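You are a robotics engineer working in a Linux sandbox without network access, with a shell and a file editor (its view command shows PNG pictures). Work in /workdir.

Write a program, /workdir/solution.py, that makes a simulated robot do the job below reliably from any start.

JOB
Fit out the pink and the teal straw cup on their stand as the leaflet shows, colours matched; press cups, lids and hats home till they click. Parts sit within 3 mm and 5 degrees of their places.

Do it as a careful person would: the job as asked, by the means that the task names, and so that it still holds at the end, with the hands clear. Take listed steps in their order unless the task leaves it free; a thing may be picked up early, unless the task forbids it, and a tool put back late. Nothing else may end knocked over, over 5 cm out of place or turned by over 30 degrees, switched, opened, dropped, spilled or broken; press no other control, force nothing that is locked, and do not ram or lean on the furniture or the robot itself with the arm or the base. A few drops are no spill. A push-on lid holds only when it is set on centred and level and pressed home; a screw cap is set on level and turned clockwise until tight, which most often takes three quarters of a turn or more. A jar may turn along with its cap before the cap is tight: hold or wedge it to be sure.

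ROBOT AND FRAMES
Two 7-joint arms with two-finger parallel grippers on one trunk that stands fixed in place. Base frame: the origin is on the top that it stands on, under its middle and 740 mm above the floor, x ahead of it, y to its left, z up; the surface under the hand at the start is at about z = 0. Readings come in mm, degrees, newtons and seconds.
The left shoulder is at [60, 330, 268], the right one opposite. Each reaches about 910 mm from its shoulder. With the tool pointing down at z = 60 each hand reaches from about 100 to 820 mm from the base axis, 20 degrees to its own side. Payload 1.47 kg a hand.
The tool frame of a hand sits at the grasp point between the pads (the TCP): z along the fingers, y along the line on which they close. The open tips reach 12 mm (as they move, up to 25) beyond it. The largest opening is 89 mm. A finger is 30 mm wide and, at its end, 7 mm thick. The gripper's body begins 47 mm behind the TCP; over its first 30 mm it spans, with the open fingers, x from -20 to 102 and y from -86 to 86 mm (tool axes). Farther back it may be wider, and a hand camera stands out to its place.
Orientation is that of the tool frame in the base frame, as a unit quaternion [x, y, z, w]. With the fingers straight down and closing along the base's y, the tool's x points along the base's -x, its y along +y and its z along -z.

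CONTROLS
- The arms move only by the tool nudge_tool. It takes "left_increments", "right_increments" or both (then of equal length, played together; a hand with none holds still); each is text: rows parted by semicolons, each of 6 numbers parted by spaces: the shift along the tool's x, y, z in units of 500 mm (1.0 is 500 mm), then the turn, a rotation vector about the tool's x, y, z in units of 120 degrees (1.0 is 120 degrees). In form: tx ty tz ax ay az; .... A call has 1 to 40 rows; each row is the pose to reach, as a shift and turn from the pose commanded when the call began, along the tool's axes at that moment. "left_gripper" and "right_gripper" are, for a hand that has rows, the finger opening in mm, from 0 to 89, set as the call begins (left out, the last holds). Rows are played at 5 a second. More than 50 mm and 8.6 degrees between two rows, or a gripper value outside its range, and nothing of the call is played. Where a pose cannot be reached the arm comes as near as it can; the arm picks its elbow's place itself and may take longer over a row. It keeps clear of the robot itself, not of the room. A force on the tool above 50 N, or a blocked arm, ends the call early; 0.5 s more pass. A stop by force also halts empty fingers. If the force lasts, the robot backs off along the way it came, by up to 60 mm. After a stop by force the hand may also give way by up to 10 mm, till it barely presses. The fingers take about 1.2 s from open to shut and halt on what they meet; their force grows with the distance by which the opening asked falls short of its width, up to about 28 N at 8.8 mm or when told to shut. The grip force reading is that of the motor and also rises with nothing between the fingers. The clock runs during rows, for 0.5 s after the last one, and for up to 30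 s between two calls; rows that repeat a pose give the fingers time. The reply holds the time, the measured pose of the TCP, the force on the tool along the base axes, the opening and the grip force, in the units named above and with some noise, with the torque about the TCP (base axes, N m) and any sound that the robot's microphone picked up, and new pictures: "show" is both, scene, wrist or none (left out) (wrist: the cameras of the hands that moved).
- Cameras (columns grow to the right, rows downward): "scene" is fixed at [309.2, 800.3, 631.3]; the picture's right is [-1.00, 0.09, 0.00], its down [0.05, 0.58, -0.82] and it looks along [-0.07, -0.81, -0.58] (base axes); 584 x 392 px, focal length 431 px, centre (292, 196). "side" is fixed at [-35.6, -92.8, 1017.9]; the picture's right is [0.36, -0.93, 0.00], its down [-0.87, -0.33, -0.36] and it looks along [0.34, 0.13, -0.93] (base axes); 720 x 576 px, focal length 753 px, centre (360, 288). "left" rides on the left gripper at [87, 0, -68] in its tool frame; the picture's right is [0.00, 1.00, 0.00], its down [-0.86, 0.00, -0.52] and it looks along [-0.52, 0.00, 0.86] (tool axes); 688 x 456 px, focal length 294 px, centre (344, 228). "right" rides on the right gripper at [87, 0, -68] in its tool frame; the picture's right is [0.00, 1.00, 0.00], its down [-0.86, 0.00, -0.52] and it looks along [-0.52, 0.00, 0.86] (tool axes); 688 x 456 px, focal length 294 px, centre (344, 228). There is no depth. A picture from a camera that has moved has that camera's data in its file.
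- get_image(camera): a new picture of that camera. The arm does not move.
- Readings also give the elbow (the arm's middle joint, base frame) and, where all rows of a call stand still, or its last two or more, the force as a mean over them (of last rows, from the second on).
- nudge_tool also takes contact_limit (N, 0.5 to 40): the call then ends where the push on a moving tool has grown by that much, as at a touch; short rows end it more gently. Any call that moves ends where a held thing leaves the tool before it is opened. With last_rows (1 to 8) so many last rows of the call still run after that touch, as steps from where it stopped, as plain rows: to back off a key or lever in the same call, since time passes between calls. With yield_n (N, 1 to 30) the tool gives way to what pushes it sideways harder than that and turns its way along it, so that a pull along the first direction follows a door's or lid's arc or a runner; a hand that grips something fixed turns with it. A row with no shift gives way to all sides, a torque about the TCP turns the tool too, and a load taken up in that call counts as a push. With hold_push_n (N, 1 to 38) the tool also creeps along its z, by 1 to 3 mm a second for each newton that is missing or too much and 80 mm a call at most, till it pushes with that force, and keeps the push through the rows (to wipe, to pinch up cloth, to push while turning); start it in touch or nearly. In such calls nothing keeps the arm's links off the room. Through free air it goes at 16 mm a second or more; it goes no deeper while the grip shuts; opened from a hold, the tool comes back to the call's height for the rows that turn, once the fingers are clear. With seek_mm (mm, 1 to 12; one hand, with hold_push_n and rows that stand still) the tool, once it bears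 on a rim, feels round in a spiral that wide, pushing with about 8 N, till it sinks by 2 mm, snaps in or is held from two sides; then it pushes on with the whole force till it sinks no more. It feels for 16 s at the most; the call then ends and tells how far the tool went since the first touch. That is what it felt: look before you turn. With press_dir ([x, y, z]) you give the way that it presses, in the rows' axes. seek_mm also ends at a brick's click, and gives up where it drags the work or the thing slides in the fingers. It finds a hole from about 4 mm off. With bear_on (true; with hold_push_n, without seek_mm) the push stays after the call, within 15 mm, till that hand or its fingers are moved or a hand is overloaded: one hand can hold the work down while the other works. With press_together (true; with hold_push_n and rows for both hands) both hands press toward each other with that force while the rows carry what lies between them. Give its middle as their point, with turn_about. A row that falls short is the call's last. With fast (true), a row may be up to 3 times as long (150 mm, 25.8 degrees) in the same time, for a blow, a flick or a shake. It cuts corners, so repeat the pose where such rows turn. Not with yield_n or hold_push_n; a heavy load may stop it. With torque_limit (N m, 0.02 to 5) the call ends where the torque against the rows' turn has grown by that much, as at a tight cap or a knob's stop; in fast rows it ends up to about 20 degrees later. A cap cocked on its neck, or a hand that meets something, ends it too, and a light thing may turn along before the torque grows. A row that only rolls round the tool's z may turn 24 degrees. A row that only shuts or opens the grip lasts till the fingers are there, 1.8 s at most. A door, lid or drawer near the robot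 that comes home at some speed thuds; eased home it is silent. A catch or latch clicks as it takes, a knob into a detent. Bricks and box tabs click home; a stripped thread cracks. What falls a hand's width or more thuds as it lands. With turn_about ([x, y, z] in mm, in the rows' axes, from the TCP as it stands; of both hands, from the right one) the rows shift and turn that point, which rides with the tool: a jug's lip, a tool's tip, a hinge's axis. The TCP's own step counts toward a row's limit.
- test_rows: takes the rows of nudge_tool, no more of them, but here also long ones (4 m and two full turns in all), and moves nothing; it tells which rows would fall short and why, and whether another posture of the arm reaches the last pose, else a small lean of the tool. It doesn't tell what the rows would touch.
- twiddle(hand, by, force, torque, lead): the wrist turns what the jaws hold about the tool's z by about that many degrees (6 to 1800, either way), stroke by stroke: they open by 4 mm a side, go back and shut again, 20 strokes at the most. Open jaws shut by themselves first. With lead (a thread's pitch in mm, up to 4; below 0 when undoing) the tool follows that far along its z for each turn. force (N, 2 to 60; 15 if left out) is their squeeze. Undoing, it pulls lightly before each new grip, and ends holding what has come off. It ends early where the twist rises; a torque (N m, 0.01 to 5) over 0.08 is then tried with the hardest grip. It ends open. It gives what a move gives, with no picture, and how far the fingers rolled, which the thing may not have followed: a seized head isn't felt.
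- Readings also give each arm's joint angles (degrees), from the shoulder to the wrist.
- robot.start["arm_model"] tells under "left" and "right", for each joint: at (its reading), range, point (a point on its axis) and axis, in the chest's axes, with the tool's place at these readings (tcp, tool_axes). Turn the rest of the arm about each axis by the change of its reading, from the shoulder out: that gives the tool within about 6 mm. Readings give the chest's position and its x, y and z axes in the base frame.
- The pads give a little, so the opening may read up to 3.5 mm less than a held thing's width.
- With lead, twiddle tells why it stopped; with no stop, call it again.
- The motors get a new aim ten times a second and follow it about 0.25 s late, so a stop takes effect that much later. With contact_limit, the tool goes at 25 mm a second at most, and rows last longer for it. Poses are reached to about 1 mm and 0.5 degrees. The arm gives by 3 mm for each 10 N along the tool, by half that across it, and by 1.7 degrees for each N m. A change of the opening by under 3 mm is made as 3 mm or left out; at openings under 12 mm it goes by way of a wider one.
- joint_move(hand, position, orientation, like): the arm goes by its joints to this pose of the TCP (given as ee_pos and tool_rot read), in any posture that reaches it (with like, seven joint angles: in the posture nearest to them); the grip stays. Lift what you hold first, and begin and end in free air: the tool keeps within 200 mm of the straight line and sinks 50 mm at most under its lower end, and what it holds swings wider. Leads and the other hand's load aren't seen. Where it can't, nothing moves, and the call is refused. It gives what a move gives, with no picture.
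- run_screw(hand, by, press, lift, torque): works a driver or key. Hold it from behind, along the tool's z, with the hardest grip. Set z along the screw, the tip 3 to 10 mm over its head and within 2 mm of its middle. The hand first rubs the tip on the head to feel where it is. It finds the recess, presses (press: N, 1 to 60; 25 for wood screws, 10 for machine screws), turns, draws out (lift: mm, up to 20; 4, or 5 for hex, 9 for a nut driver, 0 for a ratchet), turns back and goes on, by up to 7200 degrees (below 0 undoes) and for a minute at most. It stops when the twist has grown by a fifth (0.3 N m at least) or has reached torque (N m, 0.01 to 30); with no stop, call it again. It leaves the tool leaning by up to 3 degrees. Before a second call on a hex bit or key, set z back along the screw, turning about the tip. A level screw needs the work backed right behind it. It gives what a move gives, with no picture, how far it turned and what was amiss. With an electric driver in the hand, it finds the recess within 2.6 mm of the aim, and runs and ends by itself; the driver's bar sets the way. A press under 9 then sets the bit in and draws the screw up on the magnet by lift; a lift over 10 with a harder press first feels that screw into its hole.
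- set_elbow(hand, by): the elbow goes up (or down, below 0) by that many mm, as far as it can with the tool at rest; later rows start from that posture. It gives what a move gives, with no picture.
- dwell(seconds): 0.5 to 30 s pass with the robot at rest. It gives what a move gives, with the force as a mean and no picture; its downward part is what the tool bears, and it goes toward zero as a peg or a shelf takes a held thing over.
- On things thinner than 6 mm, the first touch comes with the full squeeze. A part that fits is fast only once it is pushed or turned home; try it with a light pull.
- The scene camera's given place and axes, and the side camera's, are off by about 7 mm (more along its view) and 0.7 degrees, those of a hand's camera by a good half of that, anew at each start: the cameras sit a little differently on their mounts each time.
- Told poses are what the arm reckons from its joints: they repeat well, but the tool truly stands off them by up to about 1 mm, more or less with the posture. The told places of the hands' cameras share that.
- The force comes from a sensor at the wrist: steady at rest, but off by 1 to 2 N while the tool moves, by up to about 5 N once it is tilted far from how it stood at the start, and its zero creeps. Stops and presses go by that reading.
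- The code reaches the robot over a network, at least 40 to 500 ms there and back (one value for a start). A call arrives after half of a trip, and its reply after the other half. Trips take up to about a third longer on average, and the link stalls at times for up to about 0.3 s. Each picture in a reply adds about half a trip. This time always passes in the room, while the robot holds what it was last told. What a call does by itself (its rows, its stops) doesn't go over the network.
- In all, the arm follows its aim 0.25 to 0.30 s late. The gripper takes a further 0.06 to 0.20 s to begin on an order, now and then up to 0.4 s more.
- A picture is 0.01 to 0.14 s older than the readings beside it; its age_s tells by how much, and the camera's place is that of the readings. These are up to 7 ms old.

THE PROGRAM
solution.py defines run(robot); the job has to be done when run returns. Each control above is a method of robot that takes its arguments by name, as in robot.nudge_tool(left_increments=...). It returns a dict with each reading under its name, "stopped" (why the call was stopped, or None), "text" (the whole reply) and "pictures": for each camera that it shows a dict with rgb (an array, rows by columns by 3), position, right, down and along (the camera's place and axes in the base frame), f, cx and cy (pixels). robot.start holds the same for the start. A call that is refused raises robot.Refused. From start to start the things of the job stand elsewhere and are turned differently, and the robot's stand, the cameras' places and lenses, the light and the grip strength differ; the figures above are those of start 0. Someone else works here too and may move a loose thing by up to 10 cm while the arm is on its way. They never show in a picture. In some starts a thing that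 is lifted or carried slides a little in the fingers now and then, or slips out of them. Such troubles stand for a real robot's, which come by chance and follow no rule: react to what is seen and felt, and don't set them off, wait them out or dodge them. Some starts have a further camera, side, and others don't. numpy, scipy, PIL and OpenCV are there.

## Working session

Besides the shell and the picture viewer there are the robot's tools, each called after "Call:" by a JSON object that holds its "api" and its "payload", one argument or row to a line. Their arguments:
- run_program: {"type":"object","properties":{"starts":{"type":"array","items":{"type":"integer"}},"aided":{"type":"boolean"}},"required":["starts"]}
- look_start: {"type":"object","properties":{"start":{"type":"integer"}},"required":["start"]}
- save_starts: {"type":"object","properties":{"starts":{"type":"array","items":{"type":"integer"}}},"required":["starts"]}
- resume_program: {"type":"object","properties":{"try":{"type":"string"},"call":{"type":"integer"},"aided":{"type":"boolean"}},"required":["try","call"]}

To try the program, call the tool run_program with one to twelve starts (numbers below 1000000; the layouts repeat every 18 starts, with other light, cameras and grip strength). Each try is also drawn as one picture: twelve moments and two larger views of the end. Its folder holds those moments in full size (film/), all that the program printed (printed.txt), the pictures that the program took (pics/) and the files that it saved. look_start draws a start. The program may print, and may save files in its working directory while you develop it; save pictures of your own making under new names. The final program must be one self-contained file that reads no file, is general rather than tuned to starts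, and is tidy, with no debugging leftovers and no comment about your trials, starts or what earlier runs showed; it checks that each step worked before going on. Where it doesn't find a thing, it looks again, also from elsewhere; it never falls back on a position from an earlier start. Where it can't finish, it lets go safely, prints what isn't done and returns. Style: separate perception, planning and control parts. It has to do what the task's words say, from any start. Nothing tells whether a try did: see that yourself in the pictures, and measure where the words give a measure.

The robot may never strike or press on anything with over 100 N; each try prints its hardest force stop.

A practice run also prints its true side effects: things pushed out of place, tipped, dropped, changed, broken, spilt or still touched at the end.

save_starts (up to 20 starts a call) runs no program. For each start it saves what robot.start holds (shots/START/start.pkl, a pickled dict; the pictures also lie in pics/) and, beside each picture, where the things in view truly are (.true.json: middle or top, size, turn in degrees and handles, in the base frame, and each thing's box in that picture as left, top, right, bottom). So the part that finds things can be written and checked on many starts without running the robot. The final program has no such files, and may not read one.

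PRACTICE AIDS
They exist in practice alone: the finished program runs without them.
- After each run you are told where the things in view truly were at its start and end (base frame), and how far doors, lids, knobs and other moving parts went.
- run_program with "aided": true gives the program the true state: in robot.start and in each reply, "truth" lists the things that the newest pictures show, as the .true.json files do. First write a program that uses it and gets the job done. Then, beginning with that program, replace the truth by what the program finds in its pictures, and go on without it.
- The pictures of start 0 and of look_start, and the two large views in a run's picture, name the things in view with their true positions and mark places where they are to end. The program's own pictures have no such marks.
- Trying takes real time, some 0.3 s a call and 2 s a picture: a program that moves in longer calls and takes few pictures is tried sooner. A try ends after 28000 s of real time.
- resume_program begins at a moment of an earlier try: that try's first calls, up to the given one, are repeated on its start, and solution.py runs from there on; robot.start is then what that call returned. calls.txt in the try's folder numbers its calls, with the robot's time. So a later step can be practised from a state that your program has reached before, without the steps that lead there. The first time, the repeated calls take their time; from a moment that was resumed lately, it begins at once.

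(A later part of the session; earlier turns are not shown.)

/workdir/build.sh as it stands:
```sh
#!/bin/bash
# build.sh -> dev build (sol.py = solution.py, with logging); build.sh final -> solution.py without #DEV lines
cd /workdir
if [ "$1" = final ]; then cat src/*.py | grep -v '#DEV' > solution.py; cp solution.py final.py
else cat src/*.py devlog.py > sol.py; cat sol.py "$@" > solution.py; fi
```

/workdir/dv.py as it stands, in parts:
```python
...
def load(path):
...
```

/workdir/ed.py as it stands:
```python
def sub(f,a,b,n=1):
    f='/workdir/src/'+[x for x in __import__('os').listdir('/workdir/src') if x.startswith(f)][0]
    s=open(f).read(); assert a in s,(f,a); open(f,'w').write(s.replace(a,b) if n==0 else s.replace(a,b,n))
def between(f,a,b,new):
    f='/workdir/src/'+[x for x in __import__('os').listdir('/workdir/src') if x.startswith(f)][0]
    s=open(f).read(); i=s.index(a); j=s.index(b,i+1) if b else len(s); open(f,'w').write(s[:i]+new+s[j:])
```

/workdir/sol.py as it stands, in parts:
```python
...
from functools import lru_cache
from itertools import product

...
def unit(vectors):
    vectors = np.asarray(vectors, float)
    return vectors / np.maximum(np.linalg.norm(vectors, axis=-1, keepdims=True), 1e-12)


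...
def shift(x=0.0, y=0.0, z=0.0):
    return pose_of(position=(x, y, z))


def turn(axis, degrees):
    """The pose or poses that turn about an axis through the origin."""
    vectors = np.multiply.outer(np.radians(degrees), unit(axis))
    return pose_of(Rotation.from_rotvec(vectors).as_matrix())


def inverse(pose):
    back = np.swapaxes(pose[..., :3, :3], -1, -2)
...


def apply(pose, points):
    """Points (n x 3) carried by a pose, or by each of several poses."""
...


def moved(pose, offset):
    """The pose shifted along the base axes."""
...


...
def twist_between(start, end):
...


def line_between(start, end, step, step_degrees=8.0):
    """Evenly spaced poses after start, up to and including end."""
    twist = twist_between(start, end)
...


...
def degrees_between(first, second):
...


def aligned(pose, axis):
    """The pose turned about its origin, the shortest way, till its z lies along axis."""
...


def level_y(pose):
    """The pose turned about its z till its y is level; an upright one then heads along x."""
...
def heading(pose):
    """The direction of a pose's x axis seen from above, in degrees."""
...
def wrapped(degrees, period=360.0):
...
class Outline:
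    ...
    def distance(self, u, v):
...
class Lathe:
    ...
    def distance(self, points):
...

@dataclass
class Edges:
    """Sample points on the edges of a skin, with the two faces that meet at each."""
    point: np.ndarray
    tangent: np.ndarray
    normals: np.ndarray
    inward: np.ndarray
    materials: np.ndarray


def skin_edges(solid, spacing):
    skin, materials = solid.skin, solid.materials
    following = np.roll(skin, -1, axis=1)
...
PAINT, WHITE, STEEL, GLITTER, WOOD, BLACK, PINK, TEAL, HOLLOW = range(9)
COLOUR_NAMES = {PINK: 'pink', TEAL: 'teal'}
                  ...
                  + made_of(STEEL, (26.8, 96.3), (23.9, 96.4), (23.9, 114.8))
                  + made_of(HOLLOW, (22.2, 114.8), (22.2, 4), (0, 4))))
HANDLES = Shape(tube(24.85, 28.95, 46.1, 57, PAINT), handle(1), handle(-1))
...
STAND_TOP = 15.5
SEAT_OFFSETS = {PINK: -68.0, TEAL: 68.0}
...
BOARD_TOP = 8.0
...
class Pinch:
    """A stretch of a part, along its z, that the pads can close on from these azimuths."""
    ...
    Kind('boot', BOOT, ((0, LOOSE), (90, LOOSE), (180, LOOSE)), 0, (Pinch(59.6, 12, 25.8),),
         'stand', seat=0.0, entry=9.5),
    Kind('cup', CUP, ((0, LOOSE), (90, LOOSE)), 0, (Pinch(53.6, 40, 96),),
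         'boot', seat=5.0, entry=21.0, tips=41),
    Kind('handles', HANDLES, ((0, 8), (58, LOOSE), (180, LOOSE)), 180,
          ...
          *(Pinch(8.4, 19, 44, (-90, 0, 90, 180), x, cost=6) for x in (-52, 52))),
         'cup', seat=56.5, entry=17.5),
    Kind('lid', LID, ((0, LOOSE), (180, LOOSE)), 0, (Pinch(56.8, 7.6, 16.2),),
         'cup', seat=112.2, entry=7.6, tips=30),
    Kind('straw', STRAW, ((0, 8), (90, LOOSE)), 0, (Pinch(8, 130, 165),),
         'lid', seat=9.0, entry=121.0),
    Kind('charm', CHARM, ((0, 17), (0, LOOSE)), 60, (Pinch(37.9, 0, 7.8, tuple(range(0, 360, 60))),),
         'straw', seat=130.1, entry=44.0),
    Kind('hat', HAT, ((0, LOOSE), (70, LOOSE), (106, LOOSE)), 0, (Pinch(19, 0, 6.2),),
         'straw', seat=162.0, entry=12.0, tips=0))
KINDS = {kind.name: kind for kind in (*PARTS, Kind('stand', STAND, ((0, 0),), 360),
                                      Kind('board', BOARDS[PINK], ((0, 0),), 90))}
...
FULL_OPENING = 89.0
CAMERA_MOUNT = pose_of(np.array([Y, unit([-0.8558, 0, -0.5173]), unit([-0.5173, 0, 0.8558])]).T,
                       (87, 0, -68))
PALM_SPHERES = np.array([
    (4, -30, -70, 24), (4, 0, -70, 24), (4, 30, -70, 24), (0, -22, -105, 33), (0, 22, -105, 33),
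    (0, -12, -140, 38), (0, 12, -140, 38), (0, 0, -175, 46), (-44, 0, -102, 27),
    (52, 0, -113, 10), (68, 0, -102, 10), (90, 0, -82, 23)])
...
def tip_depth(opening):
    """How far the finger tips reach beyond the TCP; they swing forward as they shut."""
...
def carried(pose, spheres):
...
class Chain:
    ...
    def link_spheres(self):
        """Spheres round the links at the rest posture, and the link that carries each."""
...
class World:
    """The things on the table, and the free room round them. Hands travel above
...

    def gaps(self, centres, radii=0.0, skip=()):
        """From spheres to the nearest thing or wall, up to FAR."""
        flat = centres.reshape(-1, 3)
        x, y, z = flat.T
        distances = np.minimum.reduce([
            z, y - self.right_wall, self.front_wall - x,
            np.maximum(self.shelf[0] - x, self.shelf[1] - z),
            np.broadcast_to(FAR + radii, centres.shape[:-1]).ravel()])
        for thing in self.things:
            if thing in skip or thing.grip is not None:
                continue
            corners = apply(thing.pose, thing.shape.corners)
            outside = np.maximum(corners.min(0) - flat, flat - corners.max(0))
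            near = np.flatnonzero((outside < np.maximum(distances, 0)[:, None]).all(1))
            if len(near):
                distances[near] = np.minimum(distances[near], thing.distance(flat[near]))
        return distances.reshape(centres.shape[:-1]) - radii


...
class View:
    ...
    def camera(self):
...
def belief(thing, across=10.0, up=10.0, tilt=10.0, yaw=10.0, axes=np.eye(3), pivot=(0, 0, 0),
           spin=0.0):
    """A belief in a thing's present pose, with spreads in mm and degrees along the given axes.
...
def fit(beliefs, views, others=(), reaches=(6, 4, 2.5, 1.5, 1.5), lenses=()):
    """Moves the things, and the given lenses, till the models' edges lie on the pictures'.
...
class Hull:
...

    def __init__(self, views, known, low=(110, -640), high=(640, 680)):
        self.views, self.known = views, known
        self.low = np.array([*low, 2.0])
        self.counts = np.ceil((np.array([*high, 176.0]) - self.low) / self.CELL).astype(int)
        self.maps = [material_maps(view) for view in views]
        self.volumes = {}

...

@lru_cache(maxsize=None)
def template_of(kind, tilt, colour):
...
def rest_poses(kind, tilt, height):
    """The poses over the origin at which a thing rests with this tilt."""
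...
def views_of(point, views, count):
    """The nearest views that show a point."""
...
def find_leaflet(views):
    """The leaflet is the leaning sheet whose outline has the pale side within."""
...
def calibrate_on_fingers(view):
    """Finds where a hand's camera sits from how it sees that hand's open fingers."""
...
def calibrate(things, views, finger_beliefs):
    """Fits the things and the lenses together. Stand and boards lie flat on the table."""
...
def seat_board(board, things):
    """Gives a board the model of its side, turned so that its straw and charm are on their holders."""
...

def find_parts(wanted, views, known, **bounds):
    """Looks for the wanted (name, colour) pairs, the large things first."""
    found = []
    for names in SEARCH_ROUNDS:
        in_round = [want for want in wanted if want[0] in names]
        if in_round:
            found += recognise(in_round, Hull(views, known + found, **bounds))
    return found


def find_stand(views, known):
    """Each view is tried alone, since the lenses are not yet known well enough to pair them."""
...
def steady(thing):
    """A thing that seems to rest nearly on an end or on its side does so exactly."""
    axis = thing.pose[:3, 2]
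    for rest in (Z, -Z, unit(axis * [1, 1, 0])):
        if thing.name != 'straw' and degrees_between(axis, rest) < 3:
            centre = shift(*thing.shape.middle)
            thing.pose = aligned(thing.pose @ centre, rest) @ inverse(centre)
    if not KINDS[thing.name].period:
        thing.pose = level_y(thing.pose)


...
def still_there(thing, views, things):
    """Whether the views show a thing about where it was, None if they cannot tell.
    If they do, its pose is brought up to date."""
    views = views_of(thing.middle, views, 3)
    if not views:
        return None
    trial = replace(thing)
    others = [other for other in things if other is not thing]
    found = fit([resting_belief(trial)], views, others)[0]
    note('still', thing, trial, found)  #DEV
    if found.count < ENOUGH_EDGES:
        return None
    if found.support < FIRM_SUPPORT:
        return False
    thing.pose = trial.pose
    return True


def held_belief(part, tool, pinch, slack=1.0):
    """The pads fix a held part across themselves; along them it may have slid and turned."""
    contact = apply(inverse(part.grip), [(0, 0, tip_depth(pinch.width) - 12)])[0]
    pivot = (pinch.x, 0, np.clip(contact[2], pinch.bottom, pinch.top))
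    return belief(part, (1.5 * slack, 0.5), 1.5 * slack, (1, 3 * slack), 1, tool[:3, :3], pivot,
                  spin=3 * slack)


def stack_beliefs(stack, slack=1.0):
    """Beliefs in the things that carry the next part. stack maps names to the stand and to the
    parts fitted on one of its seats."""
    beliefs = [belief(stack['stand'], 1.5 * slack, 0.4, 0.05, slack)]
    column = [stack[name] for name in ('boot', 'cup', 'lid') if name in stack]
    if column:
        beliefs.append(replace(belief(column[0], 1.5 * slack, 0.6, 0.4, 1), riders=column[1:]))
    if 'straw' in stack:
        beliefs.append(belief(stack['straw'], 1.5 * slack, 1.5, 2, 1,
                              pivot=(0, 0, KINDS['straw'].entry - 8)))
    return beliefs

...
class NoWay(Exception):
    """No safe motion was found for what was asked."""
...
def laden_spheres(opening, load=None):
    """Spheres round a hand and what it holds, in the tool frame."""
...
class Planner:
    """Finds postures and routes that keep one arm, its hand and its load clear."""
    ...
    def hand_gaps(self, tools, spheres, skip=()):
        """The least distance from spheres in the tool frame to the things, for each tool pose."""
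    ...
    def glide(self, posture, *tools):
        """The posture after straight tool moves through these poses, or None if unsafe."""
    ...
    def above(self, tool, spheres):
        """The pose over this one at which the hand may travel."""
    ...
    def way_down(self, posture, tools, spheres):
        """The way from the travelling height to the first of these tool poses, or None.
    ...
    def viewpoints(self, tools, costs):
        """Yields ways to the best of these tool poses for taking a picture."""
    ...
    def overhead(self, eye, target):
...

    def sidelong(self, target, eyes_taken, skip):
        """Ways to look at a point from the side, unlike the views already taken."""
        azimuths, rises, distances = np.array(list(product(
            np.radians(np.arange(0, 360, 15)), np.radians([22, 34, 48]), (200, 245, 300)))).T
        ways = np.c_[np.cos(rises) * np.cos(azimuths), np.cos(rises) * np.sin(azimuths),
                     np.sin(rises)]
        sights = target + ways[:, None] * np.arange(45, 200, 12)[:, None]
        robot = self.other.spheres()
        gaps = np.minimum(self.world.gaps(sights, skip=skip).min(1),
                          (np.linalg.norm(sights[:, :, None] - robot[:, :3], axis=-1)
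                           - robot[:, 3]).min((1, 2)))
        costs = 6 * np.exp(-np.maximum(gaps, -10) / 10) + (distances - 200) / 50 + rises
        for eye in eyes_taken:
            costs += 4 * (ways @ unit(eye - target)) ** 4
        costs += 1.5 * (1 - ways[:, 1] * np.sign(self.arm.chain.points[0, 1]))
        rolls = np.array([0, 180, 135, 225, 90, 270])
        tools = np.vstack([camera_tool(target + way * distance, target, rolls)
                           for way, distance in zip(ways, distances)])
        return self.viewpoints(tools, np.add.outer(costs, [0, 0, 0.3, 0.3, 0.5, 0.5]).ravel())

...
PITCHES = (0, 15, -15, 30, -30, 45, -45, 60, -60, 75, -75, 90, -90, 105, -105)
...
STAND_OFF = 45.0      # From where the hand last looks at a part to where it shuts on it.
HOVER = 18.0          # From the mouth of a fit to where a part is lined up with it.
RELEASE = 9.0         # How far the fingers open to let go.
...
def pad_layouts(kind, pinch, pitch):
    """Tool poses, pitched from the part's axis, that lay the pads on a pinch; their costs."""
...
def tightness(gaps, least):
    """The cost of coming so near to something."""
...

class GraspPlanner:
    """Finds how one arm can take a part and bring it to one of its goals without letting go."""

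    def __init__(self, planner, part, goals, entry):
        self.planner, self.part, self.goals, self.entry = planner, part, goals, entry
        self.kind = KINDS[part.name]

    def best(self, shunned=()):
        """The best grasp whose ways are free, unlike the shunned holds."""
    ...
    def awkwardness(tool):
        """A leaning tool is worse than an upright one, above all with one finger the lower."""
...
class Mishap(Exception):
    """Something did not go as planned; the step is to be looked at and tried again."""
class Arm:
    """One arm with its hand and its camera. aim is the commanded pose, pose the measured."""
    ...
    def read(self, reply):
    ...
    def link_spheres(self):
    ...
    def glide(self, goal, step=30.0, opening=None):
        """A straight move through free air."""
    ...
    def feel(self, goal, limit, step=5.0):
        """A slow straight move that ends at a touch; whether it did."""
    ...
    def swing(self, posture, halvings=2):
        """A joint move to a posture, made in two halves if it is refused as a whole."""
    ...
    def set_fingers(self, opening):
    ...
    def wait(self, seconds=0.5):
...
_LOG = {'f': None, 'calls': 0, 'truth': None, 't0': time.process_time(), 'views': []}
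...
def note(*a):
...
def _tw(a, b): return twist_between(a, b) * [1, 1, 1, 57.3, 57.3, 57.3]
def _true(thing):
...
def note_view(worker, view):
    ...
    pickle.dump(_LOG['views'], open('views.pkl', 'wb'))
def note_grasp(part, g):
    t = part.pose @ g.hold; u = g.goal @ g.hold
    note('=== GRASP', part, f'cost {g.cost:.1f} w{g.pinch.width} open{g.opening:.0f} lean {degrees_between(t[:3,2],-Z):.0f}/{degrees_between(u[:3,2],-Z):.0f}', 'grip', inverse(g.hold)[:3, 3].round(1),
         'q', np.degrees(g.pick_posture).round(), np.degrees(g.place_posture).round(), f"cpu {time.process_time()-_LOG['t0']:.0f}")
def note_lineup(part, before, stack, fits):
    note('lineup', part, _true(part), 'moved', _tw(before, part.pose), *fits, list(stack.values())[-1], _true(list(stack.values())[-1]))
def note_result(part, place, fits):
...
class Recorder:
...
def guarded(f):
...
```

View /workdir/v/a.png

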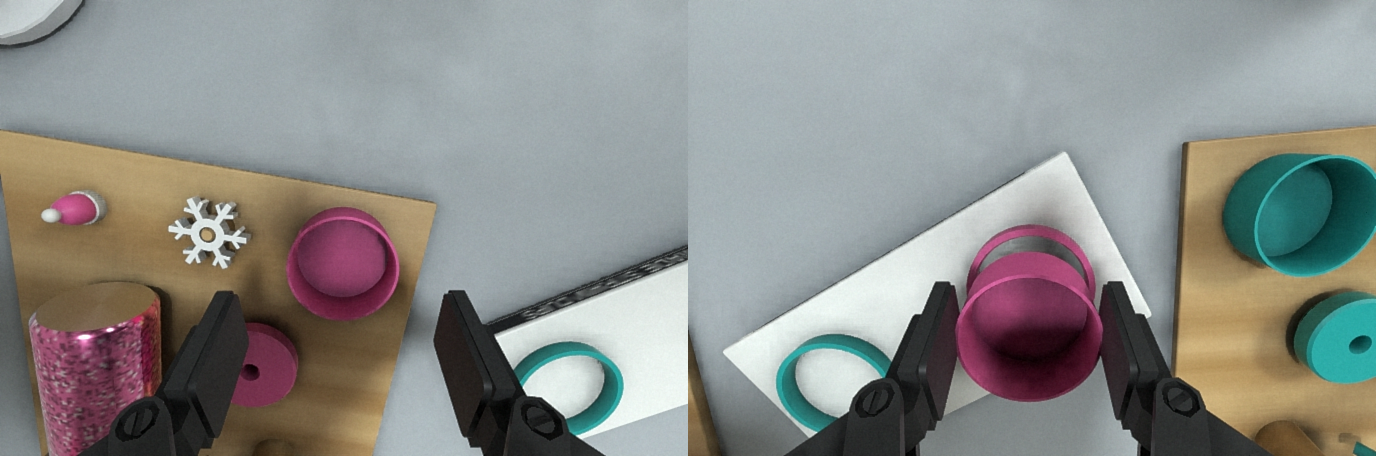

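```bash
cd /workdir && python3 - <<'E'
from ed import *
sub('20',"'stand', seat=0.0, entry=9.5)","'stand', seat=0.5, entry=9.0)")
sub('20',"seat=5.0, entry=21.0, tips=41","seat=5.4, entry=21.0, tips=42")
sub('20',"seat=56.5,","seat=56.7,"); sub('20',"seat=112.2,","seat=112.3,")
sub('20',"seat=9.0, entry=121.0","seat=15.0, entry=115.0"); sub('20',"seat=130.1, entry=44.0","seat=130.2, entry=50.0")
sub('20',"seat=162.0,","seat=168.0,"); sub('20',"Pinch(8, 130, 165)","Pinch(8, 128, 165)")
sub('20',"(22.2, 4), (0, 4))","(22.2, 9.6), (0, 9.6))")
sub('45',"def __init__(self, views, known, low=(110, -640), high=(640, 680)):","def __init__(self, views, known, low=(90, -640), high=(640, 680)):")
sub('45',"known, **bounds):","known):"); sub('45',", **bounds))","))")
between('55',"@dataclass\nclass Grasp","@lru_cache",'''@dataclass
class Grasp:
    """How to take a part. hold is the tool's pose in the part's frame."""
    cost: float
    pinch: Pinch
    hold: np.ndarray
    opening: float
    posture: np.ndarray = None
    way: Way = None


''')
between('55',"class GraspPlanner:",None,'''def awkwardness(tools):
    """A leaning tool is worse than an upright one, above all with one finger the lower."""
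    return (degrees_between(tools[:, :3, 2], -Z) / 70) ** 2 + 6 * tools[:, 2, 1] ** 2


class GraspPlanner:
    """Finds how one arm can take a part and bring it to one of its goals without letting go.
    The part has to come down onto the goal from entry above it."""

    def __init__(self, planner, part, goals, entry):
        self.planner, self.part, self.goals, self.entry = planner, part, goals, entry
        self.kind = KINDS[part.name]

    def best(self, shunned=()):
        """The best grasp whose ways are free, if possible unlike the shunned ones."""
        best, bound = None, np.inf
        groups = sorted(product(self.kind.pinches, PITCHES),
                        key=lambda group: group[0].cost + abs(group[1]) / 45)
        for pinch, pitch in groups:
            if pinch.cost + abs(pitch) / 45 + 3 > bound:
                break
            for grasp in self.offers(pinch, pitch, shunned)[:5]:
                if grasp.cost < bound and self.find_way(grasp):
                    best, bound = grasp, grasp.cost
        if best is None:
            raise NoWay(f'no way to take the {self.part.name} and bring it there')
        return best

    def offers(self, pinch, pitch, shunned):
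        """For each azimuth of a pinch at this pitch the best grasp, the cheapest first."""
        layouts, layout_costs = pad_layouts(self.kind, pinch, pitch)
        frames = shift(pinch.x) @ turn(Z, pinch.azimuths)
        offers, place_costs = [], None
        for frame in frames[(self.part.pose @ frames @ layouts[0])[:, 2, 2] < 0.1]:
            holds = frame @ layouts
            costs, openings = self.pick_costs(pinch, holds)
            if not np.isfinite(costs).any():
                continue
            if self.kind.period or place_costs is None:
                place_costs = self.place_costs(pinch, holds)[0].min(0)
            costs += layout_costs + place_costs + abs(pitch) / 45
            costs += sum(4 * (np.linalg.norm(holds[0, :3, :3] - other.hold[:3, :3]) < 0.6)
                         for other in shunned)
            best = costs.argmin()
            if np.isfinite(costs[best]):
                offers.append(Grasp(costs[best], pinch, holds[best], openings[best]))
        if offers:
            tools = self.part.pose @ np.array([offer.hold for offer in offers])
            postures, efforts = self.planner.postures(tools)
            for offer, posture, effort in zip(offers, postures, efforts + awkwardness(tools)):
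                offer.posture, offer.cost = posture, offer.cost + effort
        return sorted(offers, key=lambda offer: offer.cost)

    def own_gaps(self, holds, spheres):
        """The least distance from spheres on the tool to the part itself."""
        centres = apply(holds, spheres[:, :3])
        distances = self.part.shape.distance(centres.reshape(-1, 3)).reshape(centres.shape[:-1])
        return (distances - spheres[:, 3]).min(-1)

    def pick_costs(self, pinch, holds):
        """For each hold the cost of reaching it where the part lies, and the opening to use."""
        tools, skip = self.part.pose @ holds, (self.part,)
        palm = np.vstack([PALM_SPHERES, (0, 0, -52, 5)])
        costs = np.where(self.own_gaps(holds, palm) > 8, 0.0, np.inf)
        costs += tightness(self.planner.hand_gaps(tools, laden_spheres(pinch.width), skip), 0.6)
        usable = np.flatnonzero(np.isfinite(costs))
        options = np.full((3, len(holds)), np.inf)
        openings = np.minimum(pinch.width + np.array([18, 12, 7]), FULL_OPENING)
        for option, opening, narrowness in zip(options, openings, (0, 0.4, 1.5)):
            if len(usable):
                spheres = np.vstack([carried(shift(z=-back), laden_spheres(opening))
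                                     for back in (0, STAND_OFF)])
                gaps = np.minimum(self.planner.hand_gaps(tools[usable], spheres, skip),
                                  self.own_gaps(holds[usable], spheres))
                option[usable] = narrowness + tightness(gaps, 1.5)
        return costs + options.min(0), openings[options.argmin(0)]

    def place_costs(self, pinch, holds, least=1.0):
        """The cost of letting go at each goal with each hold, and a posture for each goal."""
        tools = self.goals[:, None] @ holds
        spheres = np.vstack([laden_spheres(pinch.width + wider) for wider in (0, RELEASE)])
        gaps = np.minimum(self.planner.hand_gaps(tools, spheres, (self.part,)),
                          self.own_gaps(holds, laden_spheres(pinch.width + RELEASE)))
        costs = tightness(gaps, least)
        postures = np.zeros((len(self.goals), 7))
        usable = np.flatnonzero(np.isfinite(costs).any(1))
        if len(usable):
            samples = tools[usable, costs[usable].argmin(1)]
            postures[usable], efforts = self.planner.postures(samples)
            costs[usable] += (efforts + awkwardness(samples))[:, None]
        return costs, postures

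    def deliveries(self, pinch, hold, least=1.0):
        """Yields ways down to over a goal with the part in this hold, the best first."""
        laden = laden_spheres(pinch.width, replace(self.part, grip=inverse(hold)))
        costs, postures = self.place_costs(pinch, hold[None], least)
        for goal in np.argsort(costs[:, 0])[:min(6, np.isfinite(costs).sum())]:
            last = self.goals[goal] @ hold
            way = self.planner.way_down(postures[goal],
                                        [moved(last, Z * (self.entry + HOVER)), last], laden)
            if way is not None:
                yield way

    def find_way(self, grasp):
        """Whether the arm can come to the part, lift it, and come down with it at a goal."""
        planner, tool = self.planner, self.part.pose @ grasp.hold
        grasp.way = planner.way_down(grasp.posture, [tool @ shift(z=-STAND_OFF), tool],
                                     laden_spheres(grasp.opening))
        if grasp.way is None:
            return False
        laden = laden_spheres(grasp.pinch.width, replace(self.part, grip=inverse(grasp.hold)))
        lift = line_between(tool, planner.above(tool, laden), 12.0)
        gaps = planner.hand_gaps(np.array([tool, *lift]), laden, (self.part,))
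        return (gaps.min() > min(gaps[0], 0) - 2
                and planner.glide(grasp.posture, lift[-1]) is not None
                and any(self.deliveries(grasp.pinch, grasp.hold)))


def turns_of(kind, pose):
    """The poses in which a part looks as it does in this one."""
    return pose @ turn(Z, np.arange(0, 360, kind.period or 15))


def place_of(kind, colour, stack):
    """Where a part belongs, going by where its mate is now."""
    stand, mate = stack['stand'].pose, stack[kind.mate].pose
    if kind.mate == 'stand':
        return stand @ shift(SEAT_OFFSETS[colour], 0, STAND_TOP + kind.seat)
    place = mate @ shift(z=kind.seat - KINDS[kind.mate].seat)
    return place @ turn(Z, heading(stand) - heading(place))


def nearest_turn(kind, place, pose):
    """Of the poses that are as good as place, the one that is turned least from pose."""
    yaw = heading(inverse(place) @ pose)
    return place @ turn(Z, yaw - (wrapped(yaw, kind.period) if kind.period else 0))


def free_spot(world, part, side):
    """The middle of a flat and empty patch of the table or a board, on an arm's side."""
    cell = 5.0
    x, y = np.meshgrid(np.arange(130, 520, cell), np.arange(-520, 520, cell), indexing='ij')
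    heights = np.array([4, 11, 16, 22, 40, 55, 90])
    points = np.stack(np.broadcast_arrays(x[..., None], y[..., None], heights), -1)
    filled = world.gaps(points, skip=(part,)) < 2.5
    clear = ~filled[..., 1:].any(-1)
    room = cell * sum(ndimage.distance_transform_edt(np.pad(clear & level, 1))[1:-1, 1:-1]
                      for level in (filled[..., 0], ~filled[..., 0]))
    merit = (np.minimum(room, part.shape.reach + 45)
             - 0.08 * np.hypot(x - 340, y - (250 if side == 'left' else -220)))
    best = np.unravel_index(merit.argmax(), merit.shape)
    return x[best], y[best], BOARD_TOP * filled[best][0]


def resting_places(world, part, side):
    """Yields sets of poses in which a part can be put down for a while, the handiest first."""
    kind = KINDS[part.name]
    if part.name == 'handles':
        for board in world.named('board'):
            if board.colour == part.colour:
                yield board.pose @ shift(*board.shape.solids[1].centre[:2], 12) @ turn(
                    Z, np.arange(0, 360, 15))
        return
    spot = shift(*free_spot(world, part, side))
    for tilt in {'cup': (0, 90), 'straw': (90,), 'hat': (0, 106)}.get(part.name, (0,)):
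        poses = spot @ rest_poses(kind, tilt, 0.0)
        yield poses if tilt else turn_about_spot(poses[0])


def turn_about_spot(pose):
    return pose @ turn(Z, np.arange(0, 360, 15))
''')
sub('30',"    def gaps(self, centres","    def named(self, name):\n        return [thing for thing in self.things if thing.name == name]\n\n    def gaps(self, centres")
E
cat > src/47_tracking.py <<'E'


# =====================================================================================
# Perception: keeping track of things
# =====================================================================================

FIRM_SUPPORT = 0.3
ENOUGH_EDGES = 40


def steady(thing):
    """A thing that seems to rest nearly on an end or on its side does so exactly."""
    axis, centre = thing.pose[:3, 2], shift(*thing.shape.middle)
    for rest in (Z, -Z, unit(axis * [1, 1, 0])):
        if thing.name != 'straw' and degrees_between(axis, rest) < 3:
            thing.pose = aligned(thing.pose @ centre, rest) @ inverse(centre)


def resting_belief(thing):
    if thing.name in ('stand', 'board'):
        return belief(thing, 3, 0.3, 0.05, 2)
    upright = abs(thing.pose[2, 2]) > 0.999
    yaw = 0.1 if upright and not KINDS[thing.name].period else 6
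    return belief(thing, 3, 0.3 if upright else 0.8, 0.15 if upright else 2, yaw,
                  pivot=thing.shape.middle)


def still_there(thing, views, things, least=FIRM_SUPPORT):
    """Whether the views show a thing about where it was, None if they cannot tell.
    If they show it well, its pose is brought up to date."""
    views = views_of(thing.middle, views, 3)
    if not views:
        return None
    trial = replace(thing)
    found = fit([resting_belief(trial)], views, [each for each in things if each is not thing])[0]
    note('still', thing, trial, found)  #DEV
    if found.count < ENOUGH_EDGES:
        return None
    if found.support > FIRM_SUPPORT:
        thing.pose = trial.pose
    return bool(found.support > least)


def pad_contact(grip, pinch):
    """The point of a held part that lies between the middles of the pads."""
    middle = apply(inverse(grip), [(0, 0, tip_depth(pinch.width) - 12)])[0]
    return np.array([pinch.x, 0, np.clip(middle[2], pinch.bottom, pinch.top)])


def held_belief(part, tool, pinch):
    """The pads fix a held part across themselves; along them it may have slid and turned."""
    return belief(part, (2, 0.5), 2, (0.7, 3), 0.7, tool[:3, :3], pad_contact(part.grip, pinch),
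                  spin=3 if KINDS[part.name].period else 0)


def follow_slide(part, tool, pinch, views, things):
    """Finds a held part in the fingers, also if it has slid there; its fit."""
    others = [each for each in things if each is not part]
    pivot = shift(*apply(part.grip, [pad_contact(part.grip, pinch)])[0])

    def tried(aside, deeper, degrees):
        grip = pivot @ shift(aside, 0, deeper) @ turn(Y, degrees) @ inverse(pivot) @ part.grip
        trial = replace(part, pose=tool @ grip, grip=grip)
        found = fit([held_belief(trial, tool, pinch)], views, others, (7, 4.5, 2.5, 1.5))[0]
        return found.support * found.count ** 0.3, found, trial

    merit, found, best = tried(0, 0, 0)
    starts = [(0, deeper, 0) for deeper in (-6, 6, 12)]
    if found.support < 0.42:
        lean = min(10, 500 / part.shape.reach)
        starts = product((-7, 0, 7), (-6, 0, 6, 12, 18), lean * np.arange(-2, 3))
    for start in starts:
        offer = tried(*start)
        if offer[0] > 1.03 * merit:
            merit, found, best = offer
    note('held', _tw(part.pose, best.pose), found, _true(best))  #DEV
    if found.support > FIRM_SUPPORT:
        part.pose, part.grip = best.pose, inverse(tool) @ best.pose
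    return found


def stack_beliefs(stack):
    """Beliefs in the things that carry the next part. stack maps names to the stand and to the
    parts fitted on one of its seats."""
    beliefs = [belief(stack['stand'], 1.5, 0.3, 0.05, 1)]
    column = [stack[name] for name in ('boot', 'cup', 'lid') if name in stack]
    if column:
        beliefs.append(replace(belief(column[0], 1.5, 0.3, 0.1, 0.1), riders=column[1:]))
    if 'straw' in stack:
        beliefs.append(belief(stack['straw'], 1.0, 0.3, 1.5, 0.1,
                              pivot=(0, 0, KINDS['straw'].entry - 8)))
    return beliefs


def square_up(stack):
    """Puts the fitted parts at the heights, and on the axes, that their fits allow."""
    stand = stack['stand']
    stand.pose = shift(*stand.pose[:2, 3]) @ turn(Z, heading(stand.pose))
    for name, part in stack.items():
        kind = KINDS[name]
        if name in ('cup', 'lid'):
            part.pose = moved(part.pose, stack[kind.mate].pose[:3, 3] - part.pose[:3, 3])
        if name not in ('straw', 'hat'):
            part.pose = aligned(part.pose, Z)
        if kind.mate:
            part.pose = moved(part.pose, Z * (STAND_TOP + kind.seat - part.pose[2, 3]))
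E
cat > src/70_work.py <<'E'


SURVEY_HEIGHT = 380.0
TOUCH = 4.0           # The force that counts as a touch.
GRIPPED_PUSH = 10.0   # What the pads can push with before a part slides through them.
GIVE = 0.7            # About how far arm and fingers give for each newton, at the most.


class Worker:
    """Moves one arm safely about the world, to look, to take parts and to fit them."""

    def __init__(self, world, arm, other):
        self.world, self.arm, self.other = world, arm, other
        self.planner = Planner(world, arm, other)
        self.parked, self.pinch = False, None

    def look(self):
        view = self.arm.look(self.other)
        note_view(self, view)  #DEV
        return view

    def rise(self):
        arm = self.arm
        high = self.planner.above(arm.aim, laden_spheres(arm.opening, arm.load))
        if high[2, 3] > arm.aim[2, 3] + 2:
            arm.glide(high)

    def travel(self, ways):
        """To the upper end of the first of the ways to which there is a route; that way."""
        self.parked = False
        self.rise()
        for way in islice(ways, 5):
            try:
                route = self.planner.route(way.posture)
            except NoWay:
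                continue
            for posture in route:
                self.arm.swing(posture)
            return way
        raise NoWay(f'the {self.arm.side} arm finds no clear route')

    def descend(self, way, opening=None):
        if opening is not None or self.arm.aim[2, 3] > way.tool[2, 3] + 2:
            self.arm.glide(way.tool, opening=opening)

    def go(self, ways):
        self.descend(self.travel(ways))

    def look_down(self, x, y):
        self.go(self.planner.overhead((x, y, SURVEY_HEIGHT), (0.6 * x + 132, y, 0)))
        return self.look()

    def park(self):
        if not self.parked:
            y = 380 if self.arm.side == 'left' else -330
            self.go(self.planner.overhead((330, y, SURVEY_HEIGHT + 20), (330, y, 0)))
            self.parked = True

    def open_up(self):
        """Opens an empty hand, up in free air."""
        if self.arm.load is None and self.arm.opening < FULL_OPENING - 3:
            self.rise()
            self.arm.set_fingers(FULL_OPENING)

    def seize(self, part, grasp):
        """From the stand-off: round the part, shut on it and lift it."""
        arm, tool = self.arm, part.pose @ grasp.hold
        stand_off = tool @ shift(z=-STAND_OFF)
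        arm.glide(tool @ shift(z=5 - STAND_OFF))
        if arm.feel(tool, TOUCH + 1):
            short = np.linalg.norm(arm.pose[:3, 3] - tool[:3, 3])
            if short > 2.5:
                arm.glide(stand_off, 10)
                raise Mishap(f'the fingers met something {short:.0f} mm short of the {part.name}')
            arm.glide(arm.aim @ shift(z=-1))
        arm.wait()
        grip, self.pinch = inverse(arm.pose) @ part.pose, grasp.pinch
        arm.set_fingers(max(grasp.pinch.width - 10, 0))
        arm.wait()
        if not self.holds():
            width = arm.width
            arm.set_fingers(grasp.opening)
            arm.glide(stand_off, 10)
            raise Mishap(f'the fingers shut to {width:.0f} mm on the {part.name}')
        arm.load, part.grip = part, grip
        if arm.feel(moved(arm.aim, Z * 50), 14):
            self.let_go()
            raise Mishap(f'the {part.name} does not come free')

    def holds(self):
        return -5.5 < self.arm.width - self.pinch.width < 2.5

    def check_load(self):
        if not self.holds():
            raise Mishap(f'the {self.arm.load.name} slipped out of the fingers')

    def height_over(self, goal):
        return (inverse(goal) @ self.arm.load.pose)[2, 3]

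    def tool_for(self, goal, height):
        """The tool pose that has the load at this height over the goal."""
        return goal @ shift(z=height) @ inverse(self.arm.load.grip)

    def lower(self, goal, entry):
        """Lowers the load onto the goal till it touches; the height that is left."""
        self.arm.glide(self.tool_for(goal, entry + 5), 8)
        self.arm.wait()
        self.arm.feel(self.tool_for(goal, -6), TOUCH, 4)
        note('felt', round(self.height_over(goal), 1))  #DEV
        return self.height_over(goal)

    def push(self, goal):
        """Pushes the load on as hard as the pads allow, then eases off."""
        arm, up = self.arm, goal[:3, 2]
        arm.feel(self.tool_for(goal, -GIVE * GRIPPED_PUSH), GRIPPED_PUSH, 2)
        arm.wait()
        arm.glide(moved(arm.aim, up * ((arm.pose - arm.aim)[:3, 3] @ up)))
        note('pushed', round(self.height_over(goal), 1), arm.clicked)  #DEV
        return self.height_over(goal)

    def insert(self, kind, goal, feel_round):
        """Brings the lined-up load into its fit; whether it went in. Where it stops on the
        rim, it is tried a little to each side if so asked, and else drawn back."""
        offsets = [(0, 0)]
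        if feel_round:
            offsets += [radius * np.array([np.cos(angle), np.sin(angle)])
                        for radius in (1.1, 2.2) for angle in np.arange(6) * np.pi / 3 + radius]
        for offset in offsets:
            aside = goal @ shift(*offset)
            height = self.lower(aside, kind.entry)
            if height < kind.entry - 3 and (height > 3 or kind.tips is not None):
                height = self.push(aside)
            if height < min(kind.entry / 2, 15):
                return True
            self.arm.glide(self.tool_for(aside, kind.entry + 5), 8)
        self.arm.glide(self.tool_for(goal, kind.entry + HOVER), 8)
        return False

    def let_go(self):
        """Opens the fingers a little and draws them straight up."""
        arm = self.arm
        arm.set_fingers(self.pinch.width + RELEASE)
        arm.load.grip, arm.load = None, None
        arm.glide(moved(arm.aim, Z * 50), 12)

    def press(self, part, force):
        """Presses a part down with the finger tips."""
        arm, opening = self.arm, KINDS[part.name].tips
        self.rise()
        top = part.pose @ shift(z=part.shape.high[2] + tip_depth(opening))
        if arm.aim[2, 3] < top[2, 3] + 10:
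            arm.glide(moved(arm.aim, Z * (top[2, 3] + 10 - arm.aim[2, 3])))
        arm.set_fingers(opening)
        tools = top @ turn(Z, np.arange(0, 360, 15)) @ turn(Y, 180) @ shift(z=-27)
        self.go(self.planner.viewpoints(tools, np.zeros(len(tools))))
        clear = arm.aim
        if arm.feel(clear @ shift(z=34), TOUCH):
            note('touch', round((inverse(top) @ arm.pose)[2, 3], 1))  #DEV
            arm.feel(arm.aim @ shift(z=GIVE * force), force, 2)
            arm.wait()
            note('pressed', round((inverse(top) @ arm.pose)[2, 3], 1), arm.force, arm.clicked)  #DEV
        arm.glide(clear, 8)
E
cat > src/80_job.py <<'E'


# =====================================================================================
# The job
# =====================================================================================

COLOURS = (PINK, TEAL)
WANTED = [('board', None)] * 2 + [(kind.name, None if kind.name == 'charm' else colour)
                                  for kind in PARTS for colour in COLOURS]
TOURS = (   # Which hand looks down from over which point.
    [('left', 380, 330), ('right', 290, -20), ('right', 400, -140), ('right', 280, -220),
     ('right', 380, -300), ('left', 280, 430), ('left', 290, 220), ('left', 400, 100)],
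    [('right', 420, 30), ('right', 230, -110), ('right', 340, -200), ('right', 250, -340),
     ('right', 430, -350), ('left', 230, 90), ('left', 420, 220), ('left', 240, 330),
     ('left', 400, 470)])
ATTEMPTS = 8
PRESS_FORCES = (26, 33, 38)


class Unfinished(Exception):
    """The job cannot be carried on."""


class Job:
    def __init__(self, robot):
        self.robot, self.world = robot, World()
        left, right = Arm(robot, 'left'), Arm(robot, 'right')
        self.left, self.right = Worker(self.world, left, right), Worker(self.world, right, left)
        self.workers = {'left': self.left, 'right': self.right}
        self.stand, self.stacks, self.done = None, {}, []
        self.tours = cycle(TOURS)

    def helper_of(self, worker):
        return self.right if worker is self.left else self.left

    def holder(self):
        return next((each for each in self.workers.values() if each.arm.load is not None), None)

    def loose(self):
        """The parts that are neither fitted nor held."""
        fitted = [thing for stack in self.stacks.values() for thing in stack.values()]
        return [thing for kind in PARTS for thing in self.world.named(kind.name)
                if thing not in fitted and thing.grip is None]

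    # Finding things

    def tour(self, near=None):
        """Pictures from above: of the whole table, or of the part of it near a point."""
        stops = next(self.tours)
        if near is not None:
            nearest = sorted(stops, key=lambda stop: np.hypot(*(near[:2] - stop[1:])))[:5]
            stops = [stop for stop in stops if stop in nearest]
        views, holder = [], self.holder()
        for side, x, y in stops:
            worker = self.helper_of(holder) if holder else self.workers[side]
            try:
                worker.open_up()
                if self.stand is not None or abs(worker.other.pose[1, 3] - y) < 260:
                    self.helper_of(worker).park()
                views.append(worker.look_down(x, y))
            except NoWay:
                continue
        return views

    def survey(self):
        """Finds the room, the lenses, the stand and the parts."""
        world, links = self.world, self.right.arm.link_spheres()
        world.right_wall = min(world.right_wall, (links[:, 1] - links[:, 3]).min() - 5)
        views = [worker.arm.view(self.robot.start['pictures'][side], worker.other)
                 for side, worker in self.workers.items()]
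        fingers = [calibrate_on_fingers(view) for view in views]
        for _ in TOURS:
            views += self.tour()
            leaflet = find_leaflet(views)
            world.things = [leaflet] if leaflet else []
            central = sorted(views, key=lambda view: abs(view.camera[1, 3]))
            self.stand = find_stand(central[:3], world.things)
            if self.stand is not None:
                break
        else:
            raise Unfinished('the stand was not found')
        calibrate([self.stand], views, fingers)
        world.things.append(self.stand)
        self.stacks = {colour: {'stand': self.stand} for colour in COLOURS}
        found = self.search(views)
        calibrate([self.stand] + found, views, fingers)
        for thing in found:
            steady(thing)
        world.right_wall = min([world.right_wall]
                               + [board.pose[1, 3] - 300 for board in world.named('board')])
        world.safe_height = 125.0
        note('survey', *found)  #DEV

    def search(self, views):
        """Looks in the views for all that the world lacks; what it finds."""
        wanted = list(WANTED)
        for thing in self.world.things:
            for want in ((thing.name, thing.colour), (thing.name, None)):
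                if want in wanted:
                    wanted.remove(want)
                    break
        found = find_parts(wanted, views, self.world.things)
        found = [seat_board(thing, found + self.loose()) if thing.name == 'board' else thing
                 for thing in found]
        self.world.things += found
        note('search', wanted if len(wanted) < 5 else len(wanted), *(found if len(found) < 5 else [len(found)]))  #DEV
        return found

    def review(self, near=None):
        """Looks the table over and finds again what is no longer where it was."""
        views, things = self.tour(near), self.world.things
        if still_there(self.stand, views, things) is False:
            self.follow_stand(views)
        for part in self.loose():
            if still_there(part, views, things) is False:
                things.remove(part)
        for thing in self.search(views):
            steady(thing)

    def follow_stand(self, views):
        carried_along = {thing for stack in self.stacks.values() for thing in stack.values()}
        found = find_stand(views, [each for each in self.world.things if each not in carried_along])
        if found is not None:
            still_there(found, views, [])
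            motion = found.pose @ inverse(self.stand.pose)
            for thing in carried_along:
                thing.pose = motion @ thing.pose

    def part_for(self, kind, colour):
        """The loose part for a step; of two alike, the one on that colour's side."""
        for _ in range(2 * len(TOURS)):
            parts = [part for part in self.loose()
                     if part.name == kind.name and part.colour in (colour, None)]
            if parts:
                return min(parts, key=lambda part: part.pose[1, 3] * (1 if colour == PINK else -1))
            self.review()
        raise Unfinished(f'the {kind.name} was not found')

    # Taking a part

    def plan_take(self, part, kind, colour, shunned):
        """Which arm takes the part and how, and where it goes first if not to its place."""
        if not kind.period:
            part.pose = level_y(part.pose)
        nearer = self.left if part.middle[1] > 20 else self.right
        goals = turns_of(kind, place_of(kind, colour, self.stacks[colour]))
        for direct, worker in product((True, False), (nearer, self.helper_of(nearer))):
            if worker is not nearer and abs(part.middle[1]) > 260:
                continue
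            self.helper_of(worker).park()
            for each in [goals] if direct else resting_places(self.world, part, worker.arm.side):
                try:
                    planner = GraspPlanner(worker.planner, part, each, kind.entry * direct)
                    return worker, planner.best(shunned), direct
                except NoWay:
                    continue
        raise NoWay(f'no way to take the {kind.name}')

    def take(self, kind, colour, shunned):
        """Takes the part for a step; whether it is held so that it can be fitted."""
        part = self.part_for(kind, colour)
        worker, grasp, direct = self.plan_take(part, kind, colour, shunned)
        note_grasp(part, grasp, direct)  #DEV
        planned = part.pose
        worker.travel([grasp.way])
        views = [worker.look()]
        self.check_round(part, views)
        worker.descend(grasp.way, grasp.opening)
        worker.arm.set_fingers(grasp.opening)
        views.append(worker.look())
        if not still_there(part, views, self.world.things):
            self.review(part.middle)
            raise Mishap(f'the {part.name} is not where it was')
        steady(part)
        change = twist_between(planned @ grasp.hold, part.pose @ grasp.hold)
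        if np.linalg.norm(change[:3]) > 5 or np.linalg.norm(change[3:]) > np.radians(8):
            raise Mishap(f'the {part.name} has moved')
        shunned.append(grasp)
        worker.seize(part, grasp)
        return direct

    def check_round(self, part, views):
        """Makes sure that the things near a part are still where the plan has them."""
        for thing in [self.stand] + self.loose():
            if (np.linalg.norm(thing.middle - part.middle) < 220
                    and still_there(thing, views, self.world.things, 0.17) is False):
                self.review(thing.middle)
                raise Mishap(f'the {thing.name} is not where it was')

    def put_down(self, worker):
        """Puts the held part down where it can be taken again."""
        part = worker.arm.load
        self.helper_of(worker).park()
        worker.rise()
        follow_slide(part, worker.arm.pose, worker.pinch, [worker.look()], self.world.things)
        ways = (way for goals in resting_places(self.world, part, worker.arm.side)
                for way in GraspPlanner(worker.planner, part, goals, 0).deliveries(
                    worker.pinch, inverse(part.grip), -1.0))
        way = worker.travel(ways)
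        worker.descend(way)
        worker.check_load()
        worker.arm.feel(moved(way.tool, -Z * (HOVER + 6)), TOUCH, 3)
        worker.let_go()

    # Fitting it

    def deliver(self, worker, kind, colour, feel_round):
        """Brings the held part to its place, fits it and lets go."""
        arm, part, stack = worker.arm, worker.arm.load, self.stacks[colour]
        helper = self.helper_of(worker)
        helper.park()
        goals = turns_of(kind, place_of(kind, colour, stack))
        way = worker.travel(GraspPlanner(worker.planner, part, goals, kind.entry).deliveries(
            worker.pinch, inverse(part.grip), -1.0))
        worker.check_load()
        view, grip = worker.look(), part.grip
        follow_slide(part, arm.pose, worker.pinch, [view], self.world.things)
        if still_there(replace(self.stand), [view], [each for each in self.world.things
                                                     if each is not self.stand], 0.17) is False:
            self.review(self.stand.middle)
            raise Mishap('the stand is not where it was')
        slid = (way.tool @ grip - way.tool @ part.grip)[2, 3]
        worker.descend(replace(way, tool=moved(way.tool, Z * max(slid, 0))))
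        watchers = [worker] + self.post_watch(helper, worker, kind, colour)
        arm.clicked = False
        for last_try in (False, True):
            goal = self.line_up(watchers, kind, colour)
            if worker.insert(kind, goal, last_try):
                break
        else:
            raise Mishap(f'the {kind.name} does not go in')
        worker.let_go()
        part.pose = goal
        self.check_fitted(part, colour, [each.look() for each in watchers], 4.0)
        stack[kind.name] = part
        square_up(stack)
        return arm.clicked

    def post_watch(self, helper, worker, kind, colour):
        """Sends the free hand to look at the fit from the side; a list of it, if it gets there."""
        stack = self.stacks[colour]
        mouth = apply(place_of(kind, colour, stack), [Z * (kind.entry + 5)])[0]
        worker.arm.stroke = (-kind.entry - HOVER, 0, 50, 100)
        try:
            helper.open_up()
            helper.go(helper.planner.sidelong(mouth, (worker.arm.pose @ CAMERA_MOUNT)[:3, 3],
                                              tuple(stack.values())))
            return [helper]
        except NoWay:
            return []
        finally:
            worker.arm.stroke = (0,)

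    def line_up(self, watchers, kind, colour):
        """Sees the held part and its mate together and brings it over its goal; that goal."""
        worker, stack = watchers[0], self.stacks[colour]
        arm, part = worker.arm, worker.arm.load
        for _ in range(3):
            views = [each.look() for each in watchers]
            worker.check_load()
            follow_slide(part, arm.pose, worker.pinch, views, self.world.things)
            square_up(stack)
            before = part.pose  #DEV
            fits = fit([held_belief(part, arm.pose, worker.pinch), *stack_beliefs(stack)], views,
                       self.world.things, (5, 3.5, 2.5, 1.5, 1.5))
            note_lineup(part, before, stack, fits)  #DEV
            part.grip = inverse(arm.pose) @ part.pose
            if any(each.support < 0.25 and each.count > ENOUGH_EDGES for each in fits):
                raise Mishap(f'the {kind.name} and its place are not as expected')
            goal = nearest_turn(kind, place_of(kind, colour, stack), part.pose)
            error = twist_between(part.pose, goal @ shift(z=kind.entry + HOVER))
            if np.linalg.norm(error[:2]) < 4 and np.linalg.norm(error[3:]) < np.radians(3):
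                break
            arm.glide(worker.tool_for(goal, kind.entry + HOVER), 8)
        return goal

    def check_fitted(self, part, colour, views, proud):
        """Raises a Mishap unless the views show the part at its place, or up to proud over it."""
        kind, stack = KINDS[part.name], self.stacks[colour]
        below = {name: thing for name, thing in stack.items() if thing is not part}
        expected = belief(part, 2, 2, 2, 3 if kind.period else 0.1, pivot=(0, 0, kind.entry))
        found = fit([expected, *stack_beliefs(below)], views, self.world.things)[0]
        place = nearest_turn(kind, place_of(kind, colour, below), part.pose)
        mouth = shift(z=kind.entry if kind.name == 'straw' else 0)
        error = twist_between(place @ mouth, part.pose @ mouth)
        note('result', part, _true(part), 'off', _tw(place @ mouth, part.pose @ mouth), found)  #DEV
        if found.support < 0.25 and found.count > ENOUGH_EDGES:
            raise Mishap(f'the {kind.name} is not seen at its place')
        if (np.linalg.norm(error[:2]) > 3 or error[2] > proud
                or np.degrees(np.abs(error[3:]).max()) > 4):
            raise Mishap(f'the {kind.name} does not sit right')

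    def press_home(self, part, force):
        """Presses a fitted part from above; whether it clicked."""
        nearest = min(self.workers.values(),
                      key=lambda each: np.linalg.norm((each.arm.pose[:3, 3] - part.middle)[:2]))
        self.helper_of(nearest).park()
        nearest.arm.clicked = False
        nearest.press(part, force)
        return nearest.arm.clicked

    # The steps

    def step(self, kind, colour):
        """Fits one part, looking and trying again after a mishap."""
        stack, shunned, forces = self.stacks[colour], [], list(PRESS_FORCES)
        home, failed_deliveries = kind.tips is None, 0
        for _ in range(ATTEMPTS):
            try:
                if kind.name not in stack:
                    if self.holder() is None:
                        failed_deliveries = 0 if self.take(kind, colour, shunned) else 2
                    if failed_deliveries >= 2:
                        self.put_down(self.holder())
                        continue
                    failed_deliveries += 1
                    home |= self.deliver(self.holder(), kind, colour, failed_deliveries > 1)
                while not home and forces:
                    home = self.press_home(stack[kind.name], forces.pop(0))
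                if not home:
                    print(f'No click was heard from the {COLOUR_NAMES[colour]} {kind.name}.')
                return
            except (Mishap, NoWay) as trouble:
                note('TROUBLE', repr(trouble))  #DEV
                reason = trouble
                self.recover()
        raise Unfinished(reason if 'reason' in locals() else 'too many tries')

    def recover(self):
        """Takes note of a part that has left the fingers."""
        worker = self.holder()
        if worker is not None:
            worker.arm.wait()
            if not worker.holds():
                self.world.things.remove(worker.arm.load)
                worker.arm.load = None

    def clear_away(self):
        """Puts down what is held and takes the hands away from the work."""
        for worker in sorted(self.workers.values(), key=lambda each: each.arm.load is None):
            try:
                if worker.arm.load is not None:
                    self.put_down(worker)
                worker.park()
            except (Mishap, NoWay) as trouble:
                print(f'While clearing away: {trouble}.')

    def work(self):
        steps = list(product(PARTS, COLOURS))
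        try:
            self.survey()
            while steps:
                self.step(*steps[0])
                steps.pop(0)
        except (Unfinished, Mishap, NoWay) as trouble:
            left = ', '.join(f'{COLOUR_NAMES[colour]} {kind.name}' for kind, colour in steps)
            print(f'Stopped: {trouble}. Not done: {left}.')
        self.clear_away()


def run(robot):
    robot = Recorder(robot)  #DEV
    if guarded(Job(robot).work): return  #DEV
    Job(robot).work()
E
python3 - <<'E'
from ed import *
sub('00',"from itertools import product","from itertools import cycle, islice, product")
sub('50',"def sidelong(self, target, eyes_taken, skip):","def sidelong(self, target, other_eye, skip):")
sub('50',"unlike the views already taken","unlike the view from the other eye")
sub('50',"        for eye in eyes_taken:\n            costs += 4 * (ways @ unit(eye - target)) ** 4\n","        costs += 4 * (ways @ unit(other_eye - target)) ** 4\n")
s=open('/workdir/devlog.py').read()
a=s.index('def note_grasp'); b=s.index('def note_lineup')
s=s[:a]+'''def note_grasp(part, g, direct):
    t = part.pose @ g.hold
    note('=== GRASP', part, '' if direct else 'REGRASP', f'cost {g.cost:.1f} w{g.pinch.width} open{g.opening:.0f} lean {degrees_between(t[:3,2],-Z):.0f}/{degrees_between(g.hold[:3,2],-Z):.0f}', 'grip', inverse(g.hold)[:3, 3].round(1), f"cpu {time.process_time()-_LOG['t0']:.0f}")
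'''+s[b:]
s=s.replace("note('lineup', part, _true(part), 'moved', _tw(before, part.pose), *fits, list(stack.values())[-1], _true(list(stack.values())[-1]))","m = stack[KINDS[part.name].mate]; note('lineup', part, _true(part), *fits, m, _true(m))")
open('/workdir/devlog.py','w').write(s)
E
./build.sh; python3 -m pyflakes sol.py 2>/dev/null | head; python3 -c "import sol"
```

```text
(no output)
```

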